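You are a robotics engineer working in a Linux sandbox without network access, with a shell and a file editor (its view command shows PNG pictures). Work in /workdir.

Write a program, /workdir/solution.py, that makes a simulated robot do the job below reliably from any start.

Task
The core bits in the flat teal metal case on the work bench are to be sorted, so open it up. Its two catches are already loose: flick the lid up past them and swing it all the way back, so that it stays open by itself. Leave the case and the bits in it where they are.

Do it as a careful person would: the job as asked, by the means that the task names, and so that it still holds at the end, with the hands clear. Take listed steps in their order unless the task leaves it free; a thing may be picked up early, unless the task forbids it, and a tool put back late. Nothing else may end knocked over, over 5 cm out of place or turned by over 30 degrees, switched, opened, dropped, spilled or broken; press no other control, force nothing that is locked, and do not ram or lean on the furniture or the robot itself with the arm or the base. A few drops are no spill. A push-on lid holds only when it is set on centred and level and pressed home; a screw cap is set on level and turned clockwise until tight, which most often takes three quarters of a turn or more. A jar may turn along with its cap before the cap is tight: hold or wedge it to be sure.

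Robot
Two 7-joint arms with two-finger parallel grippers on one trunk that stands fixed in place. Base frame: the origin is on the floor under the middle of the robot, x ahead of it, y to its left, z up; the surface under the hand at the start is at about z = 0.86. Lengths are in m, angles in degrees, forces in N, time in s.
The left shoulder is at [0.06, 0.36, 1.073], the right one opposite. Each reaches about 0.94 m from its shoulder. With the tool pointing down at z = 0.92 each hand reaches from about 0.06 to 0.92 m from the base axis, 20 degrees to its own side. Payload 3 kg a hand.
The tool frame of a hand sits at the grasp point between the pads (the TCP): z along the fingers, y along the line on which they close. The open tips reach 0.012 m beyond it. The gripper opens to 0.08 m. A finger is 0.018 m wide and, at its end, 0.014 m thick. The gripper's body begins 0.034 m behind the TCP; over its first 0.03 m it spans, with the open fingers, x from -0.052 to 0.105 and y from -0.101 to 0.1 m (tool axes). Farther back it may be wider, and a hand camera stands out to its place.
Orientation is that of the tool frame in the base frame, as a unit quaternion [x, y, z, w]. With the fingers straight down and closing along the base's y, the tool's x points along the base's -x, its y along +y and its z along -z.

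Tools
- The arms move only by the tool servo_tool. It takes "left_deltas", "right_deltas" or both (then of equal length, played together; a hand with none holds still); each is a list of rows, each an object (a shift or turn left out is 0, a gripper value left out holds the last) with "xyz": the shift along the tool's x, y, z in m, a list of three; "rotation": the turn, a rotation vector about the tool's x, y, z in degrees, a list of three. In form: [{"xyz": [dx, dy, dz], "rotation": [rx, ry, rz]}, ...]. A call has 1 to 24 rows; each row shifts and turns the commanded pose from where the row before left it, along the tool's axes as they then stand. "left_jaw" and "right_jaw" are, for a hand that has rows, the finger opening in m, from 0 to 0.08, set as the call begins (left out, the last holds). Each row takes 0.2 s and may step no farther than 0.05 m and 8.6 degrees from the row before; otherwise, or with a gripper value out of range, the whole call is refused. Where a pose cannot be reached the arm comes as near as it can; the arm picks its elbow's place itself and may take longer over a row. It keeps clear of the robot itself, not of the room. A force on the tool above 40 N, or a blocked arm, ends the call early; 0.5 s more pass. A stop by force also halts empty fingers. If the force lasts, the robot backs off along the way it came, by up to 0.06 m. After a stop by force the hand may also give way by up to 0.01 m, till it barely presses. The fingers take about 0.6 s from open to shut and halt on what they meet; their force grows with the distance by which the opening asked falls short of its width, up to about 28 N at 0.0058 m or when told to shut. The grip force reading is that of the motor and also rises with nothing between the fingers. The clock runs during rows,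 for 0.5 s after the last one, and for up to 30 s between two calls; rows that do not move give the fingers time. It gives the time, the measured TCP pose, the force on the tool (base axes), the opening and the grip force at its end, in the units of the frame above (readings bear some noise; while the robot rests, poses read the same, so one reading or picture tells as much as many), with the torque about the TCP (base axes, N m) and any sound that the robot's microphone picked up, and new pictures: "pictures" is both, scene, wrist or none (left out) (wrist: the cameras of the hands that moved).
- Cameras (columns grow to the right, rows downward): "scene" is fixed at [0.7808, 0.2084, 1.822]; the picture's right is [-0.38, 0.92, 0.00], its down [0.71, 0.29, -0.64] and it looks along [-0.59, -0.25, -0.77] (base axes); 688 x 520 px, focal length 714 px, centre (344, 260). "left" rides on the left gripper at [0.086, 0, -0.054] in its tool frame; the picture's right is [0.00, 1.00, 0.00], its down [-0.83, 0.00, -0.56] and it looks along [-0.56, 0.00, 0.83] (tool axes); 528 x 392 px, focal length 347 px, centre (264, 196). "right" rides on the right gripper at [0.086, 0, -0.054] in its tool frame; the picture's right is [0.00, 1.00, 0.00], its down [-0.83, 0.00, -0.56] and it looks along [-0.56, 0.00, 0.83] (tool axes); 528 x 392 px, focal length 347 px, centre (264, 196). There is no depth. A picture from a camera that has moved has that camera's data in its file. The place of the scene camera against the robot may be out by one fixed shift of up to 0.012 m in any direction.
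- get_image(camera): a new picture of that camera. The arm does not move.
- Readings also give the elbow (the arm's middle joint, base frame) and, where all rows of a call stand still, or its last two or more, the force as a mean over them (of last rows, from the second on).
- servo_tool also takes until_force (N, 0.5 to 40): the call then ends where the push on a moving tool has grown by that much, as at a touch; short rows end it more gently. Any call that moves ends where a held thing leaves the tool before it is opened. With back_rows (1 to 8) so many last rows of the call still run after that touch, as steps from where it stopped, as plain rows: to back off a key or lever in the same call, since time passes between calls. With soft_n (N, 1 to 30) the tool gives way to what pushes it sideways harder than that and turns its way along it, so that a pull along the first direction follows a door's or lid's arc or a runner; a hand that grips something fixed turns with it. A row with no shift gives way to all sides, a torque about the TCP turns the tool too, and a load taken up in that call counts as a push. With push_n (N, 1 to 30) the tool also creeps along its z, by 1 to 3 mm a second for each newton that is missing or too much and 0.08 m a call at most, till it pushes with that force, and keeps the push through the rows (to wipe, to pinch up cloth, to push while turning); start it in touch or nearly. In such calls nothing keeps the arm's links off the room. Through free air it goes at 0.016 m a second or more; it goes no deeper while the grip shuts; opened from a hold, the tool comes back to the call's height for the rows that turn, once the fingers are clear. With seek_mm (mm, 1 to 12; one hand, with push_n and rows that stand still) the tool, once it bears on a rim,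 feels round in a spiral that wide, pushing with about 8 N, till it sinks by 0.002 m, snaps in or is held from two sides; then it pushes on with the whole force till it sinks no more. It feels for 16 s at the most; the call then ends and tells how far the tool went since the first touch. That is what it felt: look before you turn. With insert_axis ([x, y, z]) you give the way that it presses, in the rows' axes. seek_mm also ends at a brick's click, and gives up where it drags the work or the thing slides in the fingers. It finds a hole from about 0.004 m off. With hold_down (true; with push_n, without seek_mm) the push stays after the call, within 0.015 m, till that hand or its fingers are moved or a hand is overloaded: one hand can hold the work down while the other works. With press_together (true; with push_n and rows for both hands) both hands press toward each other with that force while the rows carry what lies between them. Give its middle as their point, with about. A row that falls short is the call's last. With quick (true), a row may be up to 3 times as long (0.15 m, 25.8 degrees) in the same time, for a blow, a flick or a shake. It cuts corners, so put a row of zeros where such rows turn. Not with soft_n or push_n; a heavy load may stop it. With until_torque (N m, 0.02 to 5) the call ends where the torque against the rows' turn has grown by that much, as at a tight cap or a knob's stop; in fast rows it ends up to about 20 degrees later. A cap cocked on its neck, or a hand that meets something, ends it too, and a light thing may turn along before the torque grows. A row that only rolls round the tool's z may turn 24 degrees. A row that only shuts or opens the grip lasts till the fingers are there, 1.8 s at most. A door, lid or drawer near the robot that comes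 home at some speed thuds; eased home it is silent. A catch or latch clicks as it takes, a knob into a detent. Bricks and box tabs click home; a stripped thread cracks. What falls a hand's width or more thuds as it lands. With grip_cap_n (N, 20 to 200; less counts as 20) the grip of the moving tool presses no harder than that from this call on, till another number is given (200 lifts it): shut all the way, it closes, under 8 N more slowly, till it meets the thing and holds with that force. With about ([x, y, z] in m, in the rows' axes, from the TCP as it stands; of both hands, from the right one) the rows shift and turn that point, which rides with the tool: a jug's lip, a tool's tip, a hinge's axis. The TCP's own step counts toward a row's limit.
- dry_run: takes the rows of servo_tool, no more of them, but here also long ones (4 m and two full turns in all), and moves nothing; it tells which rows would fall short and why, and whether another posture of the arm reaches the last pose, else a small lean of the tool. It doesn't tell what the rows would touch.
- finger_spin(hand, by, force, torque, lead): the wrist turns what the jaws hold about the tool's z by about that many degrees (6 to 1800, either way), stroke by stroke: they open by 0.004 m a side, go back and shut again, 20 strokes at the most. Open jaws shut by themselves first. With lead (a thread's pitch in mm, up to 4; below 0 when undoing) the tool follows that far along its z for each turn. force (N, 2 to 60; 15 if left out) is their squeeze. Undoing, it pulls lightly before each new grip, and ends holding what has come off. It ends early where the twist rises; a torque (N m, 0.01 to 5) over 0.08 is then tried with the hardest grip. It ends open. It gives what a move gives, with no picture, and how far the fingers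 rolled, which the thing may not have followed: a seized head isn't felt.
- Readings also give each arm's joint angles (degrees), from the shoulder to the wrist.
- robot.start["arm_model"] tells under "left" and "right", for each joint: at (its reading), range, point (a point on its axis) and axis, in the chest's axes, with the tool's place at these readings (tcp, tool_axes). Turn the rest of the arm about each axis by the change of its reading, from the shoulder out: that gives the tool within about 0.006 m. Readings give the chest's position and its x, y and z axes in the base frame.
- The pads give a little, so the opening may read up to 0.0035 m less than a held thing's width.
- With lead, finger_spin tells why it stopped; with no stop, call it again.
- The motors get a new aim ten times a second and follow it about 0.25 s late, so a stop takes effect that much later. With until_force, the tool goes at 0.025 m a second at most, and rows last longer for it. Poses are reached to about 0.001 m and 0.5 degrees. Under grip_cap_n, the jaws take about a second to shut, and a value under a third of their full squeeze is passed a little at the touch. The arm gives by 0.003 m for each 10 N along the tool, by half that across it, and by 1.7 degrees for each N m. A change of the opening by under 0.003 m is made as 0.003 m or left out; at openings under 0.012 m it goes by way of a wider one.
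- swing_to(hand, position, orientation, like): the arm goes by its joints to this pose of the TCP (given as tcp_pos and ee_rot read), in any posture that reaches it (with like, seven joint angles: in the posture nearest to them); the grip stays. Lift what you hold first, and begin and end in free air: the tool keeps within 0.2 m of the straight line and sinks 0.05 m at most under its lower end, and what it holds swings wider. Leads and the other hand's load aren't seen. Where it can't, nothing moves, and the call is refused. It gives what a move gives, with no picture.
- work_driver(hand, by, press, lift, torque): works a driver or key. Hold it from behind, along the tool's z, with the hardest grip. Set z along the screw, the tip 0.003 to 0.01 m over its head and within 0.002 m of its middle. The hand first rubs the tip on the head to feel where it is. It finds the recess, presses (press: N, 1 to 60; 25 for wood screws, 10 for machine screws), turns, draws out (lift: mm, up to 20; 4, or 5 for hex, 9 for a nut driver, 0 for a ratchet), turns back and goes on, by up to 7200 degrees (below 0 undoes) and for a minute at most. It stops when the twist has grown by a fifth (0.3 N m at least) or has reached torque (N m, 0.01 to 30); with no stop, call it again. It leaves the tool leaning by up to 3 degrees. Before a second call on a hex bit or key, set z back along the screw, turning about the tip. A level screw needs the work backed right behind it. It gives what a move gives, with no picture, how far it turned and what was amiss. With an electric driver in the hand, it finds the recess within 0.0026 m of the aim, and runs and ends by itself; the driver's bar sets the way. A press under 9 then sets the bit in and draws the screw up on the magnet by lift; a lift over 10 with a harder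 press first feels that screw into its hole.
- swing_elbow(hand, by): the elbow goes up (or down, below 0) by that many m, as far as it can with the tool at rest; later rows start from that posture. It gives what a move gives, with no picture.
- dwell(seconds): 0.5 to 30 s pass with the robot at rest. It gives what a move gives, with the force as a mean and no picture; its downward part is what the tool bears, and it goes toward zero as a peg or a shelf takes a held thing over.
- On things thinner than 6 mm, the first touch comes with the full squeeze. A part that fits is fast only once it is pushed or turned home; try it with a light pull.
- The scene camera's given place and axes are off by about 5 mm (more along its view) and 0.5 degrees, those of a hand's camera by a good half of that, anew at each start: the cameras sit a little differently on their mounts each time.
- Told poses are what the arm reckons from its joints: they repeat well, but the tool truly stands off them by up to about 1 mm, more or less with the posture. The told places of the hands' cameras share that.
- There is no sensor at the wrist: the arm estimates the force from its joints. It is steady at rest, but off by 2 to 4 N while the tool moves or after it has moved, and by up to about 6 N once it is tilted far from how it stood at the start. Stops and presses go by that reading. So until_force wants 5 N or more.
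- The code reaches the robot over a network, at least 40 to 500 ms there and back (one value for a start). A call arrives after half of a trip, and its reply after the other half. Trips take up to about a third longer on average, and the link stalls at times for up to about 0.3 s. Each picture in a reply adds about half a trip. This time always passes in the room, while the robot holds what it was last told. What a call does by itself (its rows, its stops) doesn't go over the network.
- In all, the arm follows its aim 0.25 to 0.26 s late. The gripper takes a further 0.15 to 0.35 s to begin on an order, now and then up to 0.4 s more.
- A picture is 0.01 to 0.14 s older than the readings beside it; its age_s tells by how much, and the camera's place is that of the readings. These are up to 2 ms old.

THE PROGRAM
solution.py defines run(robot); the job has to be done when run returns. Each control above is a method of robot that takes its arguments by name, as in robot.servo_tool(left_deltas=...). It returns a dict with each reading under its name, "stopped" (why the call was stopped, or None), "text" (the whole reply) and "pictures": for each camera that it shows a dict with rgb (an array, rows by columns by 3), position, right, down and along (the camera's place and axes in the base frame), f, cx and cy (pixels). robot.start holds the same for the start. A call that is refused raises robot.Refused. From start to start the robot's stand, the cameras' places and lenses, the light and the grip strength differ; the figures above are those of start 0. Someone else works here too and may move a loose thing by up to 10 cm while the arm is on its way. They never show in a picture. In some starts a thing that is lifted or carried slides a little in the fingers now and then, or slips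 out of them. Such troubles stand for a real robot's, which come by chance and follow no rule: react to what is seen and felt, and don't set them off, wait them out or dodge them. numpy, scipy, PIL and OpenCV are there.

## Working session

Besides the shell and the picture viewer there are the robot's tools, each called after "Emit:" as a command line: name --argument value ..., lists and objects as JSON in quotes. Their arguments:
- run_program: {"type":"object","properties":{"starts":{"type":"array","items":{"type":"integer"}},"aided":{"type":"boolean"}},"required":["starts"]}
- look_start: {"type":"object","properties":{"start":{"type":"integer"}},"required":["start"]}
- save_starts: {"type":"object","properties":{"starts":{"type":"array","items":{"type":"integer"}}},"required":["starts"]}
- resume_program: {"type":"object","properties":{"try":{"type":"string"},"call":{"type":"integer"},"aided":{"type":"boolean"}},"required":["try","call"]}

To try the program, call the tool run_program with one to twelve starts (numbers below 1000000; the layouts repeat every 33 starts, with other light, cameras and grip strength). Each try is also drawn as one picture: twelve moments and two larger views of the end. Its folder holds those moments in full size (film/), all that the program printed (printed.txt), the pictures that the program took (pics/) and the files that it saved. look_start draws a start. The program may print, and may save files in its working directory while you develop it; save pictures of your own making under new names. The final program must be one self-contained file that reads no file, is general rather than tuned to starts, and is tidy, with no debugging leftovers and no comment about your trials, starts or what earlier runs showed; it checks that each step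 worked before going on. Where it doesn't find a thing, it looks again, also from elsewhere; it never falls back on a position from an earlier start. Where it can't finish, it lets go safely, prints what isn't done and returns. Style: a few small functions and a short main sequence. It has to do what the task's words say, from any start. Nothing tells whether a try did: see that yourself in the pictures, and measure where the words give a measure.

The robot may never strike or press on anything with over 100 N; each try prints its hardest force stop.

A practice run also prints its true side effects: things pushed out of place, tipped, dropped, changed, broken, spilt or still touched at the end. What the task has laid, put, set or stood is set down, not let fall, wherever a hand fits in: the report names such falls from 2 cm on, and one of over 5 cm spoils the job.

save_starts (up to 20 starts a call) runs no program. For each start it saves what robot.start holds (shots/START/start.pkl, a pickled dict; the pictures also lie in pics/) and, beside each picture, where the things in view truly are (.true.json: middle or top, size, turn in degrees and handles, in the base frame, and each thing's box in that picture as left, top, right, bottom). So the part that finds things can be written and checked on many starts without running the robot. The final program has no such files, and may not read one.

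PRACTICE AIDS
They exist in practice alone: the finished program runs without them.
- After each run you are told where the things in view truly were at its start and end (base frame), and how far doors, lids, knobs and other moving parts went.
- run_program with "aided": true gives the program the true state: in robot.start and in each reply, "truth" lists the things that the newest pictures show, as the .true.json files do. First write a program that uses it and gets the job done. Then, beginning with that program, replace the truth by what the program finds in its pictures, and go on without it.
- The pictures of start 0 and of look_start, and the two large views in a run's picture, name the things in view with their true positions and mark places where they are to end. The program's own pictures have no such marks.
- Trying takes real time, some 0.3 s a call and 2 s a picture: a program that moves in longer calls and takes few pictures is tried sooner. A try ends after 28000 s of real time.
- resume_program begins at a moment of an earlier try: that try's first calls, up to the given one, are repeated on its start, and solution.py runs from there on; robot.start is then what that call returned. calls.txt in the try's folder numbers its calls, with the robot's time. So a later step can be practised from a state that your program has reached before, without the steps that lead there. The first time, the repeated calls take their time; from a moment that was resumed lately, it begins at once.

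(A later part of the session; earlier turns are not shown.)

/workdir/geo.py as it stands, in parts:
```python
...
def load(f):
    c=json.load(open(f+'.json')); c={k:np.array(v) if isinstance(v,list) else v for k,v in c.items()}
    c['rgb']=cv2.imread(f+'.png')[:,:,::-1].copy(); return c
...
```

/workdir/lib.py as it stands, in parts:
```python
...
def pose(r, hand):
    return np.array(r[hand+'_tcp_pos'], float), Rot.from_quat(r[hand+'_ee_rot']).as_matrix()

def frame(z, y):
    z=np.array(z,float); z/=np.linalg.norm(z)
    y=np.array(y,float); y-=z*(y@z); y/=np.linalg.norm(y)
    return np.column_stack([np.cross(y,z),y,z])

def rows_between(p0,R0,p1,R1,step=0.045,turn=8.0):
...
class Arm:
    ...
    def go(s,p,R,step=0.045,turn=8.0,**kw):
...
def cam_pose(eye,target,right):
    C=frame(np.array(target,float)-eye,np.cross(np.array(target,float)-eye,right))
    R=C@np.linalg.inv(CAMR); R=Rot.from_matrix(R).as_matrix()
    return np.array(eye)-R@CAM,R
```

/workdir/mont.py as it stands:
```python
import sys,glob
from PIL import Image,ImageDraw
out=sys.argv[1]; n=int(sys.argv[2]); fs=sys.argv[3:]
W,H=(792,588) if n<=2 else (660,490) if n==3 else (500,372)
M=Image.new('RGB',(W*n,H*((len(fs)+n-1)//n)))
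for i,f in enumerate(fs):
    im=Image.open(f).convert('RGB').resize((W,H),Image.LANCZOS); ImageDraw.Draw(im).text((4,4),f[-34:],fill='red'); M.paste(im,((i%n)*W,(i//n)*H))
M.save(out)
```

```bash
cd /workdir; cat > kin.py <<'E'
import pickle,numpy as np
from scipy.spatial.transform import Rotation as Rot
from lib import frame
S=pickle.load(open('/workdir/shots/0/start.pkl','rb'))
def rot(a,t):
    K=np.array([[0,-a[2],a[1]],[a[2],0,-a[0]],[-a[1],a[0],0]]);return np.eye(3)+np.sin(t)*K+(1-np.cos(t))*K@K
class K:
    def __init__(s,h):
        m=S['arm_model'][h]; s.at=np.radians(m['at']); s.rng=np.radians(m['range']); s.pt=np.array(m['point'])+[0,0,1.073]
        s.ax=np.array(m['axis']); s.ax/=np.linalg.norm(s.ax,axis=1)[:,None]; s.tcp=np.array(m['tcp'])+[0,0,1.073]; s.R=np.array(m['tool_axes']).T
    def fk(s,q):
        R=np.eye(3);t=np.zeros(3);P=[];A=[]
        for i in range(7):
            P.append(R@s.pt[i]+t);A.append(R@s.ax[i])
            Q=rot(s.ax[i],q[i]-s.at[i]); t=t+R@(s.pt[i]-Q@s.pt[i]);R=R@Q
        return R@s.tcp+t,R@s.R,np.array(P),np.array(A)
    def ik(s,p,R,q,it=60,null=0.1):
        q=q.copy(); mid=s.rng.mean(1); half=(s.rng[:,1]-s.rng[:,0])/2
        for k in range(it):
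            p0,R0,P,A=s.fk(q)
            e=np.r_[p-p0,0.3*Rot.from_matrix(R@R0.T).as_rotvec()]
            J=np.vstack([np.cross(A,p0-P).T,0.3*A.T])
            Ji=J.T@np.linalg.inv(J@J.T+1e-4*np.eye(6))
            m1=np.maximum(q-s.rng[:,0],0.02);m2=np.maximum(s.rng[:,1]-q,0.02)
            g=np.clip(0.03*(1/m1**2-1/m2**2),-1,1)
            dq=Ji@e+(null*(np.eye(7)-Ji@J)@g if k<it-8 else 0)
            dq*=min(1,0.3/max(np.abs(dq).max(),1e-9))
            q=np.clip(q+dq,s.rng[:,0],s.rng[:,1])
        return q,np.linalg.norm(e),np.degrees(np.minimum(q-s.rng[:,0],s.rng[:,1]-q).min())
E
cat > opt.py <<'E'
from kin import *
np.set_printoptions(precision=0,suppress=True,linewidth=200)
k=K('left')
def path(px,mode,yaw,tilt,flip):
    out=[]
    for th in (6,20,40,60,80,105):
        t=np.radians(th);u=np.array([-np.cos(t),0,np.sin(t)]);n=np.array([np.sin(t),0,np.cos(t)]);Y=np.array([0,1.,0])
        if mode=='S': c=0.2*u+0.2*Y
        else: c=0.22*u+mode*Y
        a=np.radians(yaw); d=-u*np.cos(a)-Y*np.sin(a)
        tl=np.radians(tilt)*max(0,1-(th-6)/80)
        z=d*np.cos(tl)-n*np.sin(tl); R=frame(z,flip*n)
        out.append((np.array([px,0,0.924])+c+n*(0.03 if th<30 else 0.006),R))
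    return out
for mode,yaw in [('S',90),('S',110),('S',70),(0.1,0),(0.1,30),(0,0),(0,30),(-0.1,0),(-0.1,30),(-0.1,45)]:
  for tilt in (15,30,45):
    for flip in (1,-1):
        res=[]
        for px in (0.49,0.59):
            P=path(px,mode,yaw,tilt,flip)
            q=k.at.copy(); p0,R0,_,_=k.fk(q); rv=Rot.from_matrix(R0.T@P[0][1]).as_rotvec()
            for f in np.linspace(0.2,1,5): q,e,m=k.ik(p0+f*(P[0][0]-p0),R0@Rot.from_rotvec(rv*f).as_matrix(),q,20)
            ms=[];qs=[]
            for p,R in P:
                q,e,m=k.ik(p,R,q,40); ms.append(m if e<1e-3 else -1); qs.append(np.degrees(q))
            res.append((np.array(ms),qs[0]))
        print(mode,yaw,tilt,flip,*res[0],*res[1])
E
python3 opt.py
```

```text
S 90 15 1 [-1. -1.  2. 12. 24. 39.] [  47.  -82. -107.  174.  -31.   42. -168.] [ 8. 13. 20. 30. 42. 49.] [  74.  -76.  -97.  166.   -7.   30. -178.]
S 90 15 -1 [-1.  2.  8. 17. 27. 42.] [  8. -28. -16. 174.  72.  75. -52.] [15. 20. 26. 35. 45. 53.] [ 14.  -8. -18. 159.  77.  77. -54.]
S 90 30 1 [-1. -1.  6. 16. 25. 40.] [  47.  -71.  -79.  174.  -15.   39. -168.] [ 8. 16. 24. 34. 43. 52.] [  74.  -59.  -82.  166.    5.   31. -179.]
S 90 30 -1 [-1.  4. 12. 21. 28. 42.] [  5. -38.  -2. 174.  68.  67. -38.] [14. 21. 29. 38. 46. 53.] [ 14. -16. -12. 160.  69.  64. -43.]
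S 90 45 1 [-1.  2. 11. 20. 27. 41.] [  46.  -61.  -52.  174.    2.   40. -167.] [10. 20. 29. 38. 45. 49.] [  67.  -41.  -62.  164.   18.   35. -181.]
S 90 45 -1 [-1.  7. 15. 23. 29. 42.] [  4. -44.   8. 174.  61.  62. -25.] [14. 23. 33. 41. 47. 53.] [ 14. -20.  -5. 160.  58.  55. -29.]
S 110 15 1 [-1 -1 -1 -1 -1 -1] [-18. -12.  13. 164.  62.  93. 119.] [-1 -1 -1 -1 -1 -1] [  7.   3. -11. 147.  62.  92. 119.]
S 110 15 -1 [10. 15. 20. 25. 29. 38.] [ 11. -13. -16. 164.  59.  88. -58.] [28. 33. 38. 43. 47. 57.] [  9.   3. -13. 146.  62.  92. -57.]
S 110 30 1 [-1.  1. -1. -1. -1. -1.] [-53. -37.  54. 164.  69. 104. 119.] [-1 -1 -1 -1 -1 -1] [-17.  -6.  18. 149.  57.  81. 119.]
S 110 30 -1 [ 7. 15. 22. 28. 30. 38.] [ 10. -23.  -9. 167.  54.  77. -48.] [25. 33. 41. 46. 48. 57.] [ 11.  -5. -10. 149.  56.  79. -49.]
S 110 45 1 [-1.  3.  1. -1. -1. -1.] [-62. -71.  64. 163.  76. 124. 119.] [-1 -1 -1 -1 -1 -1] [-72. -43.  73. 147.  71. 102. 119.]
S 110 45 -1 [ 6. 16. 25. 31. 31. 38.] [ 10. -31.  -1. 168.  48.  69. -38.] [23. 34. 44. 49. 49. 57.] [ 13. -12.  -6. 151.  47.  68. -40.]
S 70 15 1 [-1 -1 -1 -1 -1 -1] [ -78.   99. -164.  174. -164.  -33. -209.] [ 1.  4. 10. 23. 34. 42.] [  73.  -80. -112.  173.  -59.    7. -137.]
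S 70 15 -1 [-1. -1. -1. -1. 20. 26.] [164. -99. 108. 174.  12. 175. 119.] [ 5.  9. 16. 29. 44. 46.] [ 22. -21. -21. 169.  96.  59. -54.]
S 70 30 1 [-1. -1.  4. 17. 28. 47.] [-135.  -99.    0.  174.   56.  179. -209.] [-1.  5. 14. 26. 40. 52.] [  72.  -60.  -85.  174.  -18.    6. -151.]
S 70 30 -1 [-1. -1.  3. 16. 28. 47.] [ 10. -99.  14. 174.  73.  70.  12.] [ 6. 11. 20. 32. 45. 46.] [ 21. -26. -11. 168.  87.  45. -38.]
S 70 45 1 [-1. -1.  8. 19. 28. 47.] [  10.  -99.   23.  174.   67.   72. -165.] [ 1. 10. 20. 32. 44. 45.] [  64.  -44.  -58.  173.   12.   15. -159.]
S 70 45 -1 [-1. -1.  8. 19. 29. 47.] [ -1. -71.  30. 174.  80.  66.  -4.] [ 7. 14. 24. 35. 46. 46.] [ 17. -27.  -0. 167.  71.  38. -18.]
0.1 0 15 1 [-1.  1.  9. 24. 44. 78.] [ 26. -43.  53. 174. -71.  35.  48.] [12. 12. 17. 34. 59. 62.] [ -13.  -42.   67.  162. -103.   19.   70.]
0.1 0 15 -1 [-1. -1.  9. 26. 29. 25.] [ 24. -99. 118. 174.  78.  42. 119.] [ 7. 12. 19. 31. 30. 26.] [-32. -49. 113. 164.  75. -26. 108.]
0.1 0 30 1 [-1.  2. 11. 26. 45. 78.] [ 33. -41.  36. 174. -62.  29.  29.] [11. 12. 20. 37. 60. 62.] [ -9. -35.  53. 163. -88.  10.  43.]
0.1 0 30 -1 [-1.  4. 13. 26. 29. 25.] [ 15. -93. 100. 173.  75.  43. 119.] [11. 13. 23. 31. 30. 26.] [-19. -62.  98. 163.  86.   7.  93.]
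0.1 0 45 1 [-1.  5. 14. 29. 45. 78.] [ 37. -40.  25. 174. -40.  27.   4.] [10. 14. 23. 40. 61. 62.] [ 13. -25.  28. 164. -60.  16.   7.]
0.1 0 45 -1 [ 3.  8. 17. 27. 29. 26.] [  8. -84.  85. 171.  70.  48. 113.] [12. 17. 27. 31. 30. 26.] [-18. -61.  85. 162.  73.  25.  94.]
0.1 30 15 1 [-1. -1. 14. -1. -1. -1.] [ 13. -78.  84. 174. -19. -33.   9.] [-1. -1. 14. 27. 48. 25.] [-48. -51.  98. 174.  -2. -33. -32.]
0.1 30 15 -1 [-1. -1.  1. 15. 34. 18.] [134.   6. -40. 174.  56. -33. 104.] [-1. 11. 17. 30. 36. 12.] [-16. -81.  98. 167. 164.  33.  15.]
0.1 30 30 1 [-1. -1.  6. -1. -1. -1.] [ -5. -65.  59. 174. -49. -33.   1.] [-1.  2. 14. 29. 49. 25.] [-28. -19.  71. 174.  -3. -33. -63.]
0.1 30 30 -1 [ 4.  9.  8. -1. -1. -1.] [ 11. -54.  80. 170. 145.   7.  17.] [-1.  3. 15. 31. 31. 16.] [ 84.  -6. -32. 174.  24. -33.  86.]
0.1 30 45 1 [-1. -1.  6. 19. 34. 47.] [ 32. -37.   5. 174. -82.  -1.   1.] [ 1.  8. 16. 31. 49. 23.] [  7. -21.  26. 173. -30. -17. -52.]
0.1 30 45 -1 [-1. -1.  8. 22. 37. 18.] [ 24. -44.  62. 174.  89.   6.  61.] [ 4. 11. 19. 34. 33. 14.] [ 61. -15.  -5. 170.  53. -20.  61.]
0 0 15 1 [17. 17. 22. 36. 55. 77.] [  5. -32.  74. 157. -68.  40.  48.] [24. 26. 30. 46. 71. 37.] [-10. -13.  73. 150. -95.  48.  56.]
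0 0 15 -1 [-1. -1. 10. 19. 23. 21.] [  6. -99. 106. 158.  69.  40. 119.] [-1. 12. 19. 23. 24. 13.] [-20. -91. 106. 151.  76.  17. 119.]
0 0 30 1 [16. 18. 24. 38. 56. 77.] [ 13. -29.  60. 158. -57.  32.  32.] [25. 26. 33. 49. 72. 37.] [ -1. -14.  58. 149. -82.  33.  39.]
0 0 30 -1 [-1.  2. 13. 20. 23. 21.] [  1. -99.  96. 156.  73.  48. 119.] [10. 16. 20. 24. 24. 13.] [-22. -82.  98. 150.  77.  27. 109.]
0 0 45 1 [16. 19. 27. 40. 56. 77.] [ 22. -25.  47. 158. -40.  29.  12.] [25. 27. 36. 52. 73. 37.] [ 10. -12.  42. 149. -59.  27.  15.]
0 0 45 -1 [ 1.  9. 15. 21. 23. 21.] [ -5. -83.  87. 155.  68.  49. 118.] [15. 18. 21. 24. 24. 13.] [-24. -73.  90. 148.  71.  37. 104.]
0 30 15 1 [-1.  1. 10. 22. 39. 25.] [-12. -71.  94. 174.  -7. -33.  -1.] [-1. -1. 20. 34. 49. 11.] [-40. -61.  99. 167.  -1. -33. -20.]
0 30 15 -1 [-1. -1. -1. 16. 34. 26.] [157.  37. -67. 171.  44. -33. 119.] [-1. -1.  1. 22. 36. 21.] [128.  32. -64. 166.  23. -33. 119.]
0 30 30 1 [ 1.  7. 13. 24. 40. 25.] [ -9. -51.  76. 173. -26. -26.  -9.] [-1. 13. 22. 36. 55. 63.] [-37. -37.  89. 165. -13. -33. -35.]
0 30 30 -1 [-1.  6. 10. -1. -1. -1.] [ 72.   2.  15. 165.  65. -33.  79.] [-1.  6.  9. -1. -1. -1.] [106.   7. -41. 162.  37. -33.  89.]
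0 30 45 1 [ 6.  9. 14. 26. 40. 72.] [ 10. -29.  47. 168. -43.  -6. -15.] [15. 18. 25. 39. 58. 65.] [-21. -20.  64. 159. -41. -13. -28.]
0 30 45 -1 [13. 14. 19. 31. 29.  6.] [  4. -36.  80. 161.  81.   3.  71.] [18. 22. 29. 37. 20.  5.] [-11. -10.  76. 156.  55. -14.  71.]
-0.1 0 15 1 [35. 37. 43. 56. 60. 48.] [-26. -19. 107. 139. -72.  54.  48.] [40. 42. 48. 63. 73. -1.] [  13.   17.   59.  134. -100.   74.   49.]
-0.1 0 15 -1 [-1. -1.  2. 13. 16. 10.] [ -7. -99.  98. 141.  63.  42. 119.] [-1. -1. 11. 16. 16. -1.] [-25. -99.  99. 135.  70.  30. 119.]
-0.1 0 30 1 [36. 36. 41. 53. 72. 55.] [  4.   7.  76. 138. -77.  62.  42.] [41. 43. 50. 65. 75. -1.] [ 16.  10.  51. 133. -85.  55.  38.]
-0.1 0 30 -1 [-1. -1.  6. 13. 16. 10.] [-12. -99.  92. 139.  69.  52. 119.] [-1.  6. 13. 16. 16. -1.] [-28. -90.  95. 134.  69.  36. 119.]
-0.1 0 45 1 [35. 37. 43. 56. 72. 55.] [ 16.  -2.  57. 139. -56.  45.  25.] [42. 45. 52. 68. 77. -1.] [ 21.   6.  41. 132. -65.  42.  21.]
-0.1 0 45 -1 [-1.  2.  9. 14. 16. 10.] [-16. -91.  87. 137.  69.  58. 119.] [ 6. 11. 14. 17. 16. -1.] [-32. -82.  91. 131.  70.  47. 113.]
-0.1 30 15 1 [ 8. 12. 24. 34. 52. 81.] [-17. -75.  92. 158. -20. -25.  11.] [-1.  5. 25. 47. 67. 53.] [-40. -68.  99. 151.  -6. -33. -10.]
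-0.1 30 15 -1 [-1.  0.  5. -1. -1. -1.] [149.  44. -61. 152.  54. -33. 113.] [-1.  0. 19. 27. 25. 10.] [126.  40. -56. 148.  34. -33. 117.]
-0.1 30 30 1 [15. 24. 25. 36. 52. 81.] [-20. -52.  84. 154. -44. -18.  12.] [ 7. 19. 34. 49. 68. 57.] [-42. -48.  93. 148. -30. -26.  -9.]
-0.1 30 30 -1 [12. 28. 31. 29. 22. 15.] [-26. -32. 112. 150.  60. -21.  96.] [-1. 12.  6. -1. -1. -1.] [ 90.  17. -18. 142.  55. -33.  76.]
-0.1 30 45 1 [25. 24. 27. 39. 53. 82.] [-11. -18.  72. 149. -56.   4.   3.] [37. 33. 38. 52. 69. 57.] [  4.   5.  47. 137. -86.  14.  12.]
-0.1 30 45 -1 [26. 29. 33. 28. 22. 15.] [-15. -39.  95. 148.  65.   7.  89.] [29. 35. 36. 30. 24. 11.] [-42. -23. 109. 143.  46.  -4.  89.]
-0.1 45 15 1 [-1. -1.  8.  7. -1. -1.] [-28. -63. 101. 162.  -0. -33. -18.] [-1. -1.  8. -1. -1. -1.] [-53. -50. 108. 154.  -2. -33. -35.]
-0.1 45 15 -1 [ 7. 22. 31. 38. 35.  9.] [-10. -86. 100. 145. 157.  24.  28.] [-1. -1. 27. 48. 25.  8.] [ 18.   2.  38. 143. 164.  37. -98.]
-0.1 45 30 1 [-1.  8. 19.  1. -1. -1.] [-28. -37.  95. 160. -10. -33. -36.] [-1.  8. 26. 46. 55. 44.] [-61. -25. 115. 151. -10. -33. -54.]
-0.1 45 30 -1 [-1.  4. 21. 35. 26. 17.] [129.  14. -51. 158.  30. -33.  98.] [-1. 14. 36. 45. 34. 17.] [101.   7. -46. 130. 164.  11. -94.]
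-0.1 45 45 1 [18. 21. 23. 33. 40. 14.] [-16. -18.  78. 156. -26. -13. -38.] [19. 29. 35. 46. 62. 55.] [-65.  -9. 118. 148. -18. -14. -58.]
-0.1 45 45 -1 [19. 28. 31. 39. 31. 10.] [-21.  -9. 100. 152.  53. -14.  74.] [17. 32. 40. 43. 29. 12.] [ 46.   8.  22. 141.  61. -16.  48.]
```

```bash
cd /workdir; cat > ex.py <<'E'

L=0.223
def tool_R(ph):
    a=np.radians(ph); return frame([np.cos(a),0,-np.sin(a)],[np.sin(a),0,np.cos(a)])
def lid_pt(H,th,u,n):
    t=np.radians(th); return H+u*np.array([-np.cos(t),0,np.sin(t)])+n*np.array([np.sin(t),0,np.cos(t)])
def follow(a,poses,**kw):
    p0,R0=pose(a.r,a.hand); rows=[]
    for p,R in poses:
        rows+=rows_between(p0,R0,p,R); p0,R0=p,R
    a.r=a.robot.servo_tool(left_deltas=rows,**kw)
    print('follow',np.round(p,4),a.r['left_tcp_pos'],a.r['stopped'],a.r['left_force'],a.r['left_finger_gap'],a.r['left_joint angles'],[l for l in a.r['text'].split('\n') if 'sound' in l or 'hear' in l])
def ang(r):
    print('  lid',[(t['now'],t['pivot']) for t in r.get('truth',[]) if t['name']=='drill bit case lid'])
def run(robot):
    H=np.array([t for t in robot.start['truth'] if t['name']=='drill bit case lid'][0]['pivot'])
    C=H+[-0.11,0,0.02]
    a=Arm(robot,'left'); b=Arm(robot,'right')
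    b.go(C+[0,-0.40,0.33],frame([0,0.2,-1],[-1,0,0]),pictures='wrist'); a.r=b.r
    D=frame([0,0,-1],[0,1,0])
    a.go([0.30,0.03,1.38],D,pictures='wrist')
    a.go(C+[0,0.22,0.33],frame([0,0,-1],[1,0,0]),pictures='wrist')
    a.go(C+[-0.11,0,0.30],D,pictures='wrist')
    R=tool_R(35); lip=np.array([0,-0.04,0.012])
    E=lid_pt(H,6.2,L,0)+[0,0,-0.006]
    a.go(E+[-0.03,0,0.10]-R@lip,R,pictures='wrist')
    a.go(E+[-0.03,0,0.0]-R@lip,R,step=0.02,pictures='both')
    a.go(E+[0.009,0,0.0]-R@lip,R,step=0.005,until_force=8,pictures='wrist'); ang(a.r)
    R=tool_R(38)
    pF=lid_pt(H,24,L-0.011,0.008)
    a.go(pF,R,step=0.005,until_force=12,pictures='wrist'); ang(a.r)
    a.r=robot.servo_tool(left_deltas=[{}]*5,left_jaw=0.024,pictures='both'); ang(a.r); print(a.r['text'])
    ang(robot.get_image(camera='right'))
    ph=lambda th:np.interp(th,[24,75,105],[38,75,97])
    for t0,t1 in ((24,50),(50,75),(75,90),(90,105)):
        follow(a,[(lid_pt(H,th,L-0.011,0.006),tool_R(ph(th))) for th in np.linspace(t0,t1,13)[1:]],until_force=15,pictures='both'); ang(a.r)
    a.r=robot.servo_tool(left_deltas=[{}]*5,left_jaw=0.05,pictures='both'); ang(a.r)
    a.go(lid_pt(H,105,L+0.06,0.006),tool_R(97),step=0.02)
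    a.go(C+[-0.11,0.05,0.42],D,pictures='both',left_jaw=0.08); ang(a.r)
    robot.get_image(camera='right')
E
cat lib.py ex.py > solution.py
```

```text
(no output)
```

Emit:
run_program --starts '[3]' --aided true

```text
start 3: the program ran to its end; ended at 55 s after 18 calls; force stops 0; side effects: none; picture: runs/006_start3/film.png
truly, at the start (base frame, m): drill bit case lid middle [0.38, 0.0, 0.942], turned to 6.2 degrees (shut 0.0, open 105.0); stud finder button middle [0.542, 0.19, 0.891], slid to -0.0 (shut 0.0, open 0.003); board screw 1 middle [0.77, 0.2, 0.932], slid to 0.0 (shut 0.0, open 0.02); board screw 2 middle [0.77, 0.14, 0.932], slid to 0.0 (shut 0.0, open 0.02); damp meter button middle [0.542, 0.29, 0.891], slid to -0.0 (shut 0.0, open 0.003); stud finder middle [0.55, 0.19, 0.874], turned -90.0 degrees; drill trigger middle [0.814, 0.37, 0.978], slid to -0.0 (shut 0.0, open 0.007); board screw 3 middle [0.77, 0.08, 0.932], slid to 0.0 (shut 0.0, open 0.02); damp meter middle [0.546, 0.29, 0.874], turned -90.0 degrees; drill driver middle [0.785, 0.37, 0.956], turned -90.0 degrees; sponge middle [0.51, -0.21, 0.876]; battery release catch middle [0.57, 0.53, 0.996], turned to -0.0 degrees (shut 0.0, open 12.0); battery release catch middle [0.764, 0.33, 0.907], turned to -0.0 degrees (shut 0.0, open 12.0); laser measure button middle [0.542, 0.39, 0.891], slid to -0.0 (shut 0.0, open 0.003); carpenter's pencil middle [0.58, 0.09, 0.863], turned -180.0 degrees; board screw 4 middle [0.77, 0.02, 0.932], slid to 0.0 (shut 0.0, open 0.02)
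truly, at the end (base frame, m): drill bit case lid middle [0.524, -0.001, 1.03], turned to 102.6 degrees (shut 0.0, open 105.0); tape measure middle [0.53, -0.33, 0.893], turned -160.0 degrees
truly, parts that move: drill bit case lid turns from 0 (shut) to 105 (open) degrees: 6.2 at the start, 6.2 to 102.6 on the way, 102.6 at the end; stud finder button slides from 0 (shut) to 3 (open) mm: -0 at the start, -0 to -0 on the way, -0 at the end; board screw 1 slides from 0 (shut) to 20 (open) mm: 0 at the start, 0 to 0 on the way, 0 at the end; board screw 2 slides from 0 (shut) to 20 (open) mm: 0 at the start, 0 to 0 on the way, 0 at the end; damp meter button slides from 0 (shut) to 3 (open) mm: -0 at the start, -0 to -0 on the way, -0 at the end; drill trigger slides from 0 (shut) to 7 (open) mm: -0 at the start, -0 to -0 on the way, -0 at the end; board screw 3 slides from 0 (shut) to 20 (open) mm: 0 at the start, 0 to 0 on the way, 0 at the end; battery release catch turns from 0 (shut) to 12 (open) degrees: -0 at the start, -0 to -0 on the way, -0 at the end
1.0827e+00] ang 0.3 None [0.8, 2.6, 0.2] [33.1, -40.4, 43.4, 157.0, -39.1, 42.5, 9.6]
go [0.251 0.    0.982] -> [ 2.515e-01 -1.000e-04  9.811e-01] ang 0.4 None [0.4, 1.1, 2.6] [17.2, -31.8, 60.9, 159.5, -51.4, 33.9, 30.1]
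go [0.29  0.    0.982] -> [2.902e-01 5.000e-04 9.820e-01] ang 0.3 None [-1.7, 1.9, 1.3] [8.7, -30.2, 61.6, 157.8, -58.5, 29.4, 31.8]
  lid [(6.2, [0.49, 0.0, 0.924])]
go [0.3   0.    1.018] -> [2.9870e-01 3.0000e-04 1.0149e+00] ang 0.6 None [-5.5, 4.6, -6.8] [16.5, -30.5, 51.1, 157.0, -50.5, 31.2, 19.7]
  lid [(14.9, [0.49, 0.0, 0.923])]
  lid [(22.0, [0.494, 0.0, 0.923])]
time: 27.0
left_tcp_pos: [0.2979, -0.0008, 1.0163]
left_ee_rot: [0.636, 0.637, 0.308, 0.31]
left_force: [-7.5, 3.8, -4.0]
left_mean force: [-7.21, 3.92, -4.69]
left_ft_torque: [-0.19, -0.04, -0.36]
left_finger_gap: 0.0255
left_grasp_force: 3.7
left_joint angles: [16.6, -30.8, 51.0, 157.1, -50.7, 30.9, 19.7]
left_elbow: [-0.0709, 0.332, 1.3709]
right_tcp_pos: [0.3797, -0.3999, 1.2738]
right_ee_rot: [-0.703, 0.704, 0.07, 0.072]
right_force: [1.2, 0.7, 1.4]
right_mean force: [1.22, 0.58, 1.48]
right_ft_torque: [-0.02, 0.09, 0.04]
right_finger_gap: 0.0801
right_grasp_force: 0.1
right_joint angles: [28.2, -46.0, -25.7, 125.1, -6.9, 95.9, -81.4]
right_elbow: [-0.078, -0.4751, 1.3461]
left joints allow a turn about the tool's z of: [240.0, -180.0]
chest position: [-0.0002, -0.0002, 1.073]
chest axes: [[1.0, 0.0, 0.0002], [0.0, 1.0, 0.0], [-0.0002, 0.0, 1.0]]
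  lid [(22.0, [0.494, 0.0, 0.923])]
follow [0.3583 0.     1.0903] [0.3574, -0.0, 1.091] None [-7.8, -0.3, -2.2] 0.0259 [30.3, -25.2, 25.4, 146.5, -26.3, 39.5, -16.7] []
  lid [(47.5, [0.494, 0.0, 0.923])]
follow [0.4409 0.     1.1303] [0.4403, -0.0009, 1.1334] None [-9.0, -1.7, 3.5] 0.0255 [31.7, -12.3, 13.9, 125.9, -9.4, 55.7, -39.6] []
  lid [(72.2, [0.494, -0.001, 0.923])]
follow [0.496 0.    1.136] [0.4969, 0.0008, 1.1343] None [-6.8, -0.4, 0.2] 0.0255 [29.6, -0.5, 10.5, 110.4, -2.6, 67.7, -48.9] []
  lid [(87.3, [0.494, 0.0, 0.923])]
follow [0.5507 0.     1.1272] [0.5512, 0.0003, 1.1273] None [-3.7, -0.1, 1.3] 0.0255 [26.9, 12.7, 9.0, 92.8, 2.4, 80.2, -54.9] []
  lid [(102.5, [0.494, 0.0, 0.923])]
  lid [(102.6, [0.494, -0.001, 0.923])]
go [0.569 0.    1.196] -> [0.5703 0.0015 1.1947] ang 0.7 None [0.1, -0.1, -1.6] [26.7, 16.3, 8.8, 77.9, 1.2, 91.5, -54.4]
go [0.27  0.05  1.364] -> [0.2697 0.0505 1.3651] ang 0.1 None [2.1, 0.0, -0.5] [25.6, -28.4, 19.4, 100.8, 9.5, 105.9, 45.5]
  lid [(102.6, [0.494, -0.001, 0.923])]
```

View /workdir/runs/006_start3/film.png

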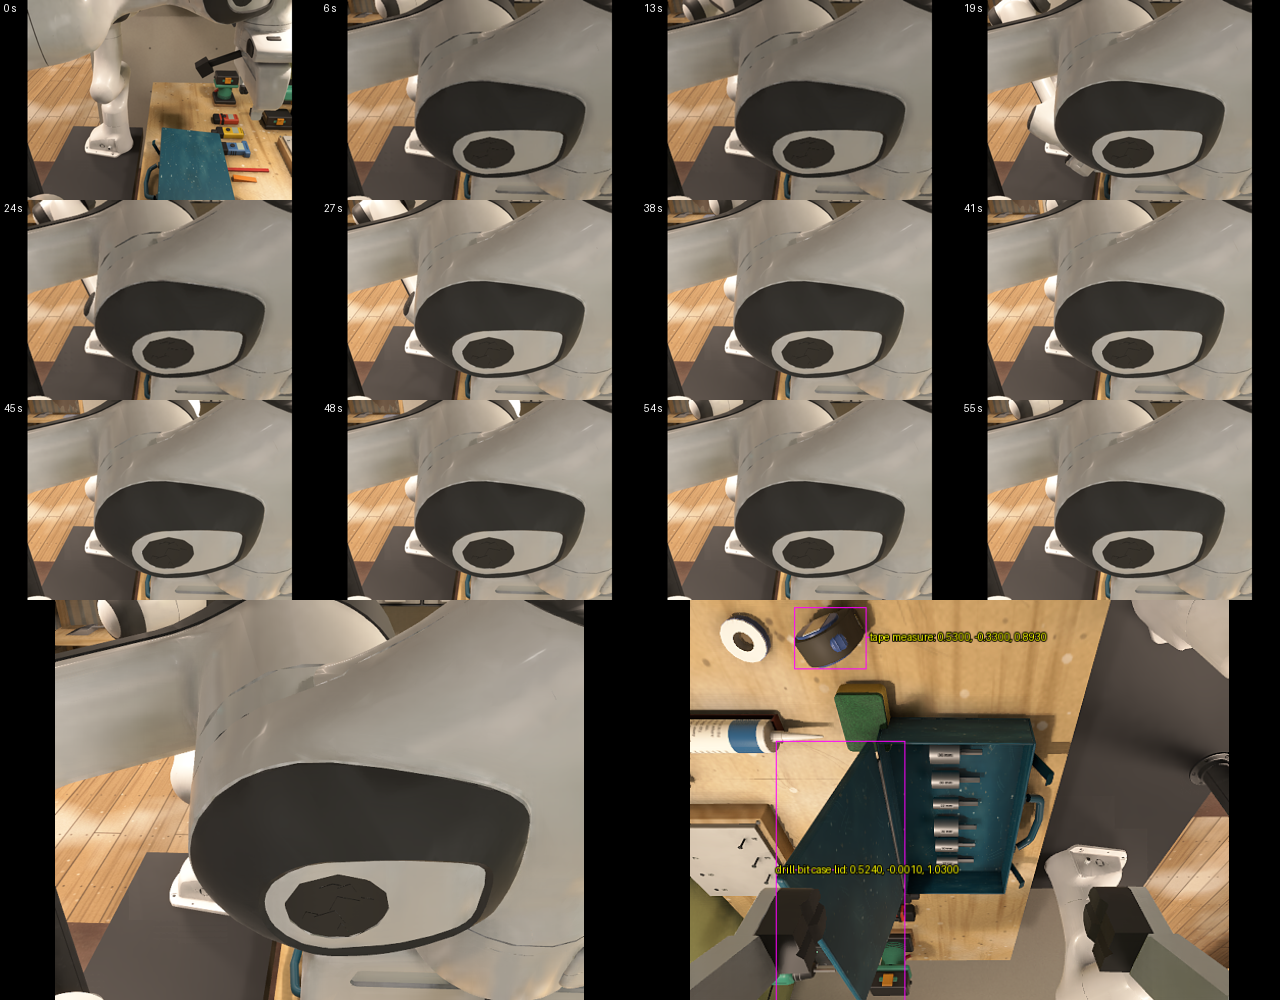

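```bash
cd /workdir; ls runs/006_start3/pics/*.png | tr '\n' ' '; cat runs/006_start3/calls.txt | cut -c1-150; head -8 runs/006_start3/printed.txt; python3 mont.py pics/z.png 4 $(ls runs/006_start3/pics/*_{left,right}.png | grep -v /000 | sort)
```

```text
runs/006_start3/pics/000_left.png runs/006_start3/pics/000_right.png runs/006_start3/pics/000_scene.png runs/006_start3/pics/001_right.png runs/006_start3/pics/002_left.png runs/006_start3/pics/004_left.png runs/006_start3/pics/005_left.png runs/006_start3/pics/007_left.png runs/006_start3/pics/008_left.png runs/006_start3/pics/008_scene.png runs/006_start3/pics/009_left.png runs/006_start3/pics/010_left.png runs/006_start3/pics/012_left.png runs/006_start3/pics/012_scene.png runs/006_start3/pics/013_right.png runs/006_start3/pics/014_left.png runs/006_start3/pics/014_scene.png runs/006_start3/pics/015_left.png runs/006_start3/pics/015_scene.png runs/006_start3/pics/016_left.png runs/006_start3/pics/016_scene.png runs/006_start3/pics/017_left.png runs/006_start3/pics/017_scene.png runs/006_start3/pics/018_left.png runs/006_start3/pics/018_scene.png runs/006_start3/pics/020_left.png runs/006_start3/pics/020_scene.png runs/006_start3/pics/021_right.png 1 3.1 s servo_tool
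2 5.8 s servo_tool
3 9.4 s servo_tool
4 12.9 s servo_tool
5 16.6 s servo_tool
6 18.9 s servo_tool
7 21.7 s servo_tool
8 24.4 s servo_tool
9 27.0 s servo_tool
10 27.7 s get_image
11 32.6 s servo_tool
12 37.6 s servo_tool
13 41.3 s servo_tool
14 44.9 s servo_tool
15 48.0 s servo_tool
16 50.0 s servo_tool
17 53.5 s servo_tool
18 54.3 s get_image
go [ 0.38  -0.4    1.274] -> [ 0.3797 -0.3994  1.274 ] ang 0.4 None [1.8, 0.9, -0.2] [28.3, -46.1, -25.8, 125.1, -6.9, 95.9, -81.7]
go [0.3  0.03 1.38] -> [0.2988 0.0298 1.3797] ang 0.4 None [0.7, 0.6, -0.3] [21.6, -21.4, 23.0, 92.4, 8.5, 107.2, 46.0]
go [0.38  0.22  1.274] -> [0.3815 0.2193 1.2735] ang 0.7 None [0.5, 0.4, -0.4] [35.9, -35.9, -8.2, 122.3, -4.6, 93.4, -61.8]
go [0.27  0.    1.244] -> [ 2.7150e-01 -8.0000e-04  1.2437e+00] ang 0.5 None [0.9, 1.0, 0.2] [21.0, -29.7, 29.1, 118.5, 13.9, 87.9, 46.7]
go [0.251 0.    1.082] -> [2.5060e-01 2.0000e-04 1.0827e+00] ang 0.3 None [0.8, 2.6, 0.2] [33.1, -40.4, 43.4, 157.0, -39.1, 42.5, 9.6]
go [0.251 0.    0.982] -> [ 2.515e-01 -1.000e-04  9.811e-01] ang 0.4 None [0.4, 1.1, 2.6] [17.2, -31.8, 60.9, 159.5, -51.4, 33.9, 30.1]
go [0.29  0.    0.982] -> [2.902e-01 5.000e-04 9.820e-01] ang 0.3 None [-1.7, 1.9, 1.3] [8.7, -30.2, 61.6, 157.8, -58.5, 29.4, 31.8]
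  lid [(6.2, [0.49, 0.0, 0.924])]
```

View /workdir/pics/z.png

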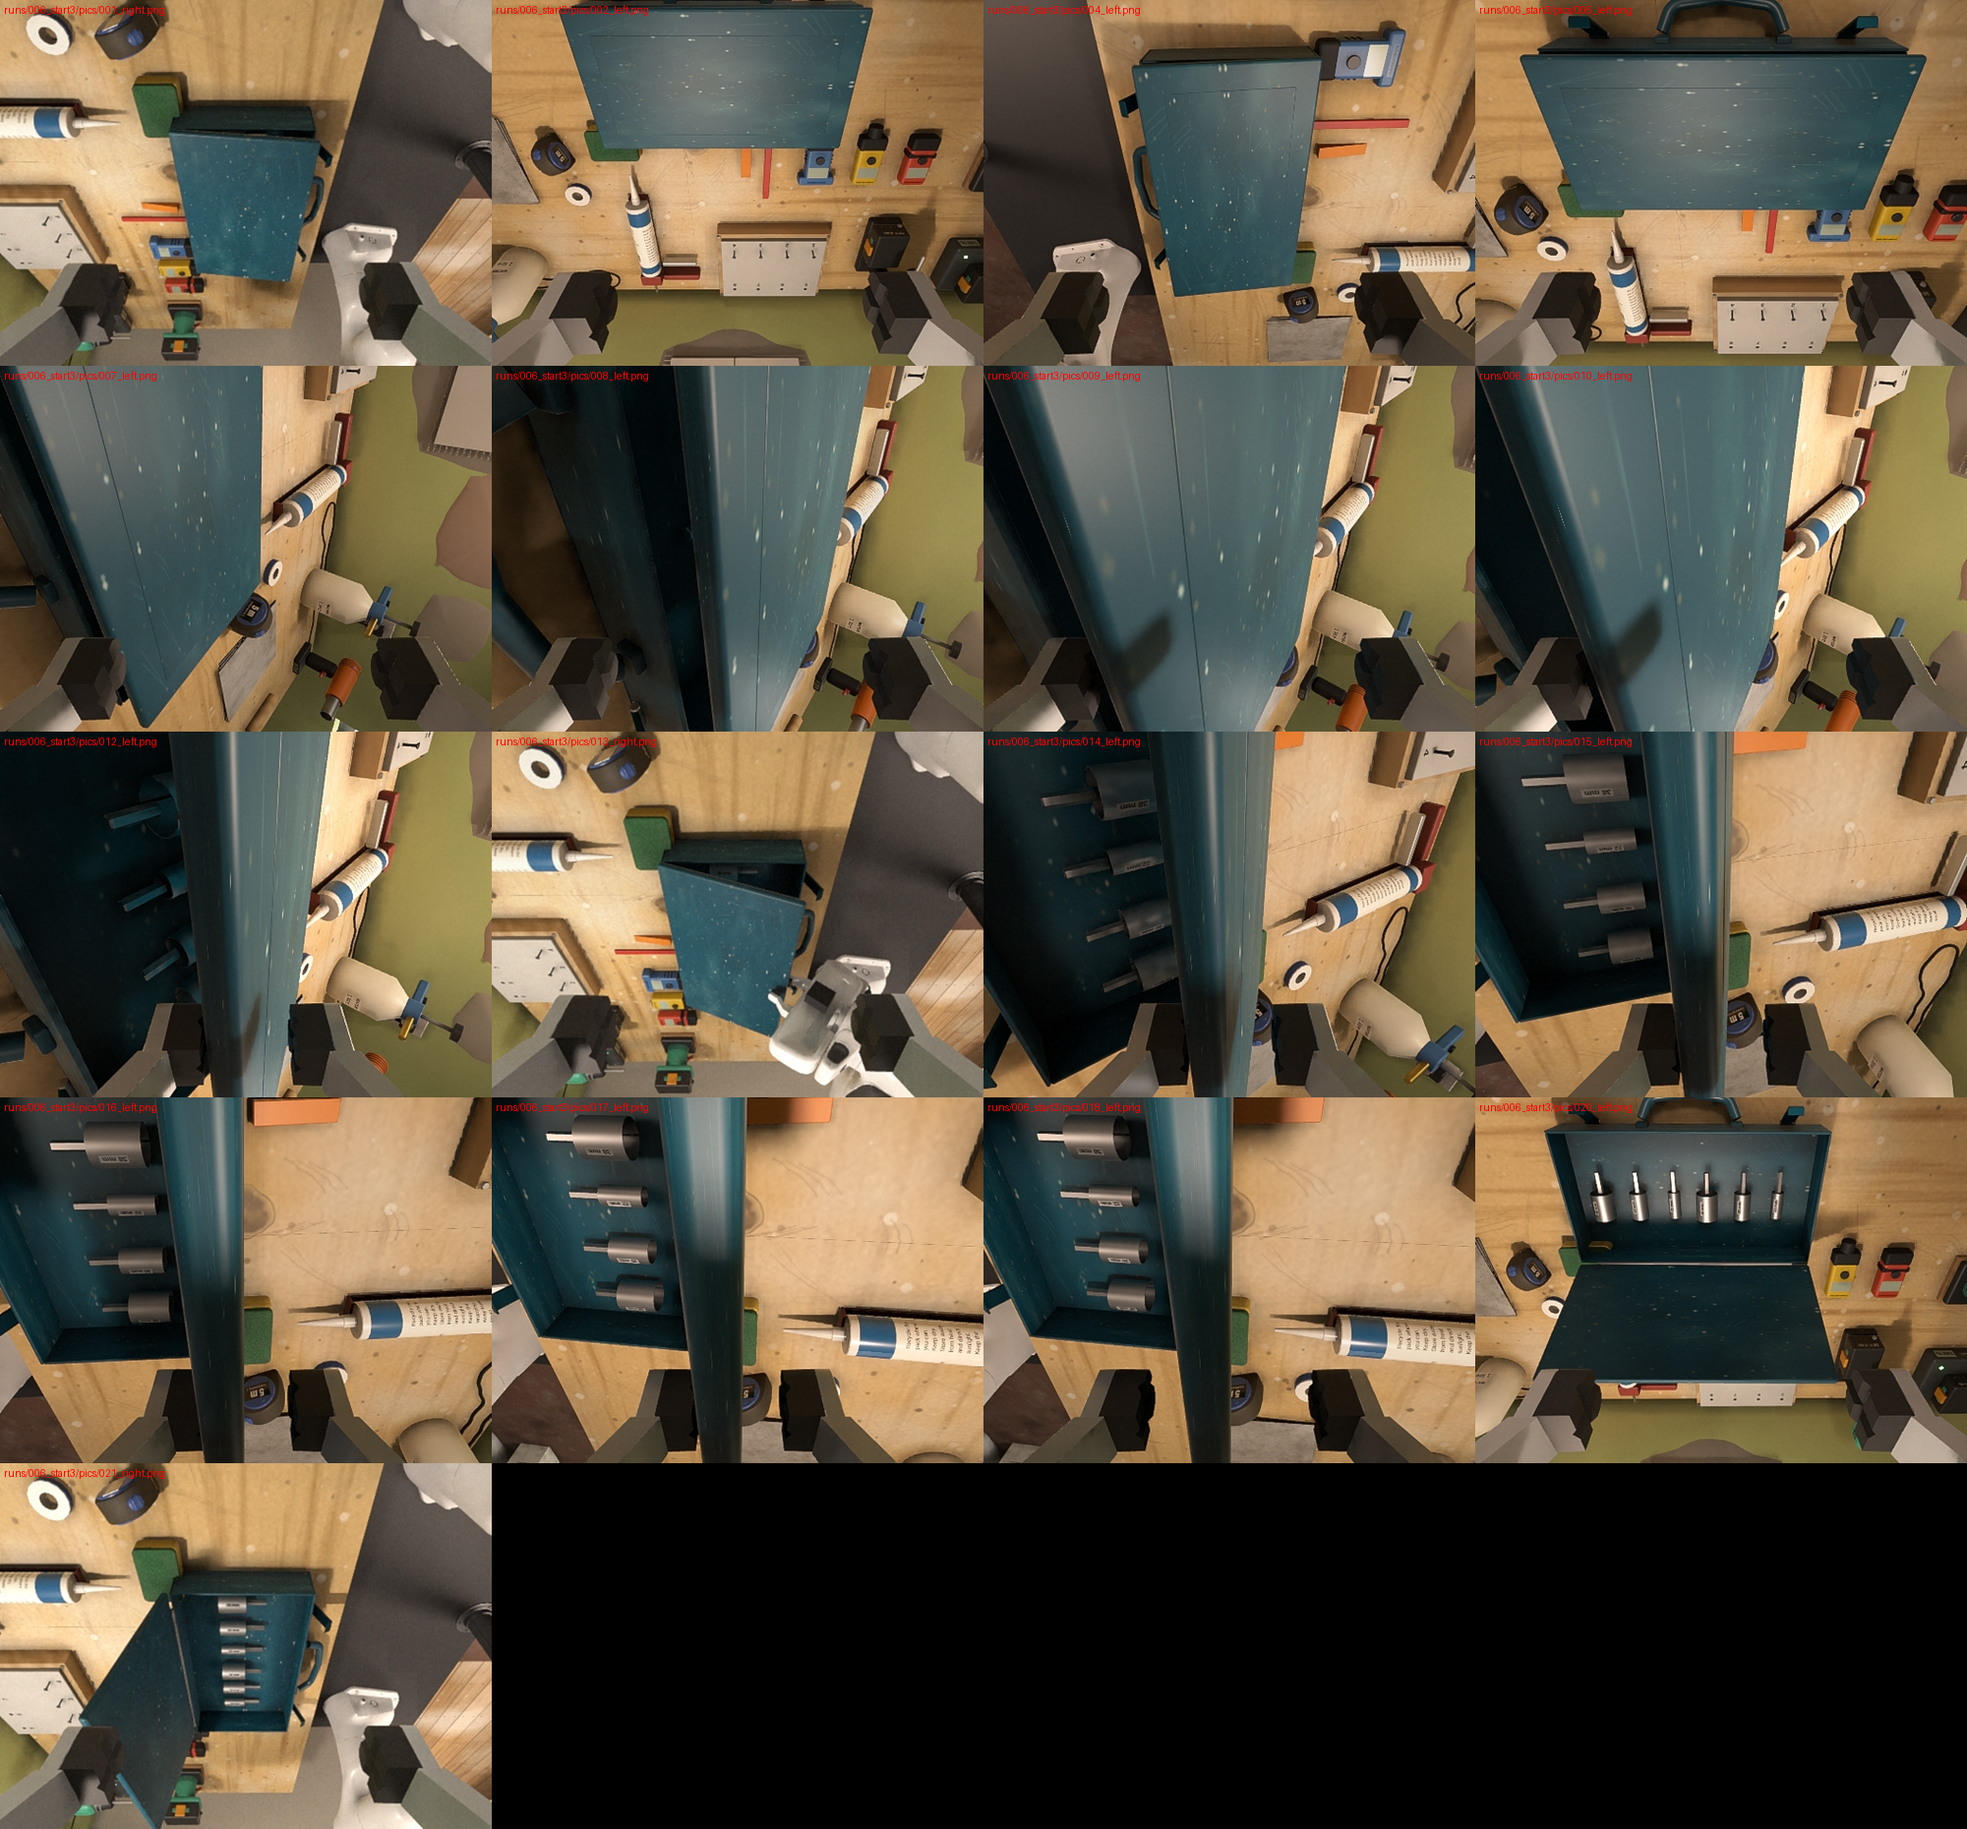

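```bash
cd /workdir; cat > ex.py <<'E'

L=0.223
def tool_R(ph):
    a=np.radians(ph); return frame([np.cos(a),0,-np.sin(a)],[np.sin(a),0,np.cos(a)])
def lid_pt(H,th,u,n):
    t=np.radians(th); return H+u*np.array([-np.cos(t),0,np.sin(t)])+n*np.array([np.sin(t),0,np.cos(t)])
def run(robot):
    import pickle
    H=np.array([t for t in robot.start['truth'] if t['name']=='drill bit case lid'][0]['pivot'])
    C=H+[-0.11,0,0.0]
    a=Arm(robot,'left'); b=Arm(robot,'right'); V=[]
    def keep(r,h): V.append(dict(r['pictures'][h],hand=h,truth=[t for t in r['truth'] if 'case' in t['name']]))
    b.go(*cam_pose(np.array([0.45,-0.50,1.33]),[0.45,0.05,0.92],[-1,0,0]),pictures='wrist'); a.r=b.r; keep(b.r,'right')
    keep(a.go(*cam_pose(np.array([0.25,0.08,1.46]),[0.45,0.08,0.92],[0,1,0]),pictures='wrist'),'left')
    keep(a.go(*cam_pose(C+[0,0.33,0.38],C+[0,0.0,0],[1,0,0]),pictures='wrist'),'left')
    keep(a.go(*cam_pose(C+[-0.20,0,0.38],C+[0.03,0.0,0],[0,1,0]),pictures='wrist'),'left')
    R=tool_R(30); lip=np.array([0,-0.04,0.012])
    E=lid_pt(H,6.2,L,0)+[0,0,-0.006]
    keep(a.go(E+[-0.03,0,0.12]-R@lip,R,pictures='wrist'),'left')
    keep(a.go(E+[-0.03,0,0.02]-R@lip,R,step=0.02,pictures='wrist'),'left')
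    keep({'pictures':robot.get_image(camera='right')['pictures'],'truth':[]},'right')
    pickle.dump(V,open('views.pkl','wb'))
E
cat lib.py ex.py > solution.py
```

```text
(no output)
```

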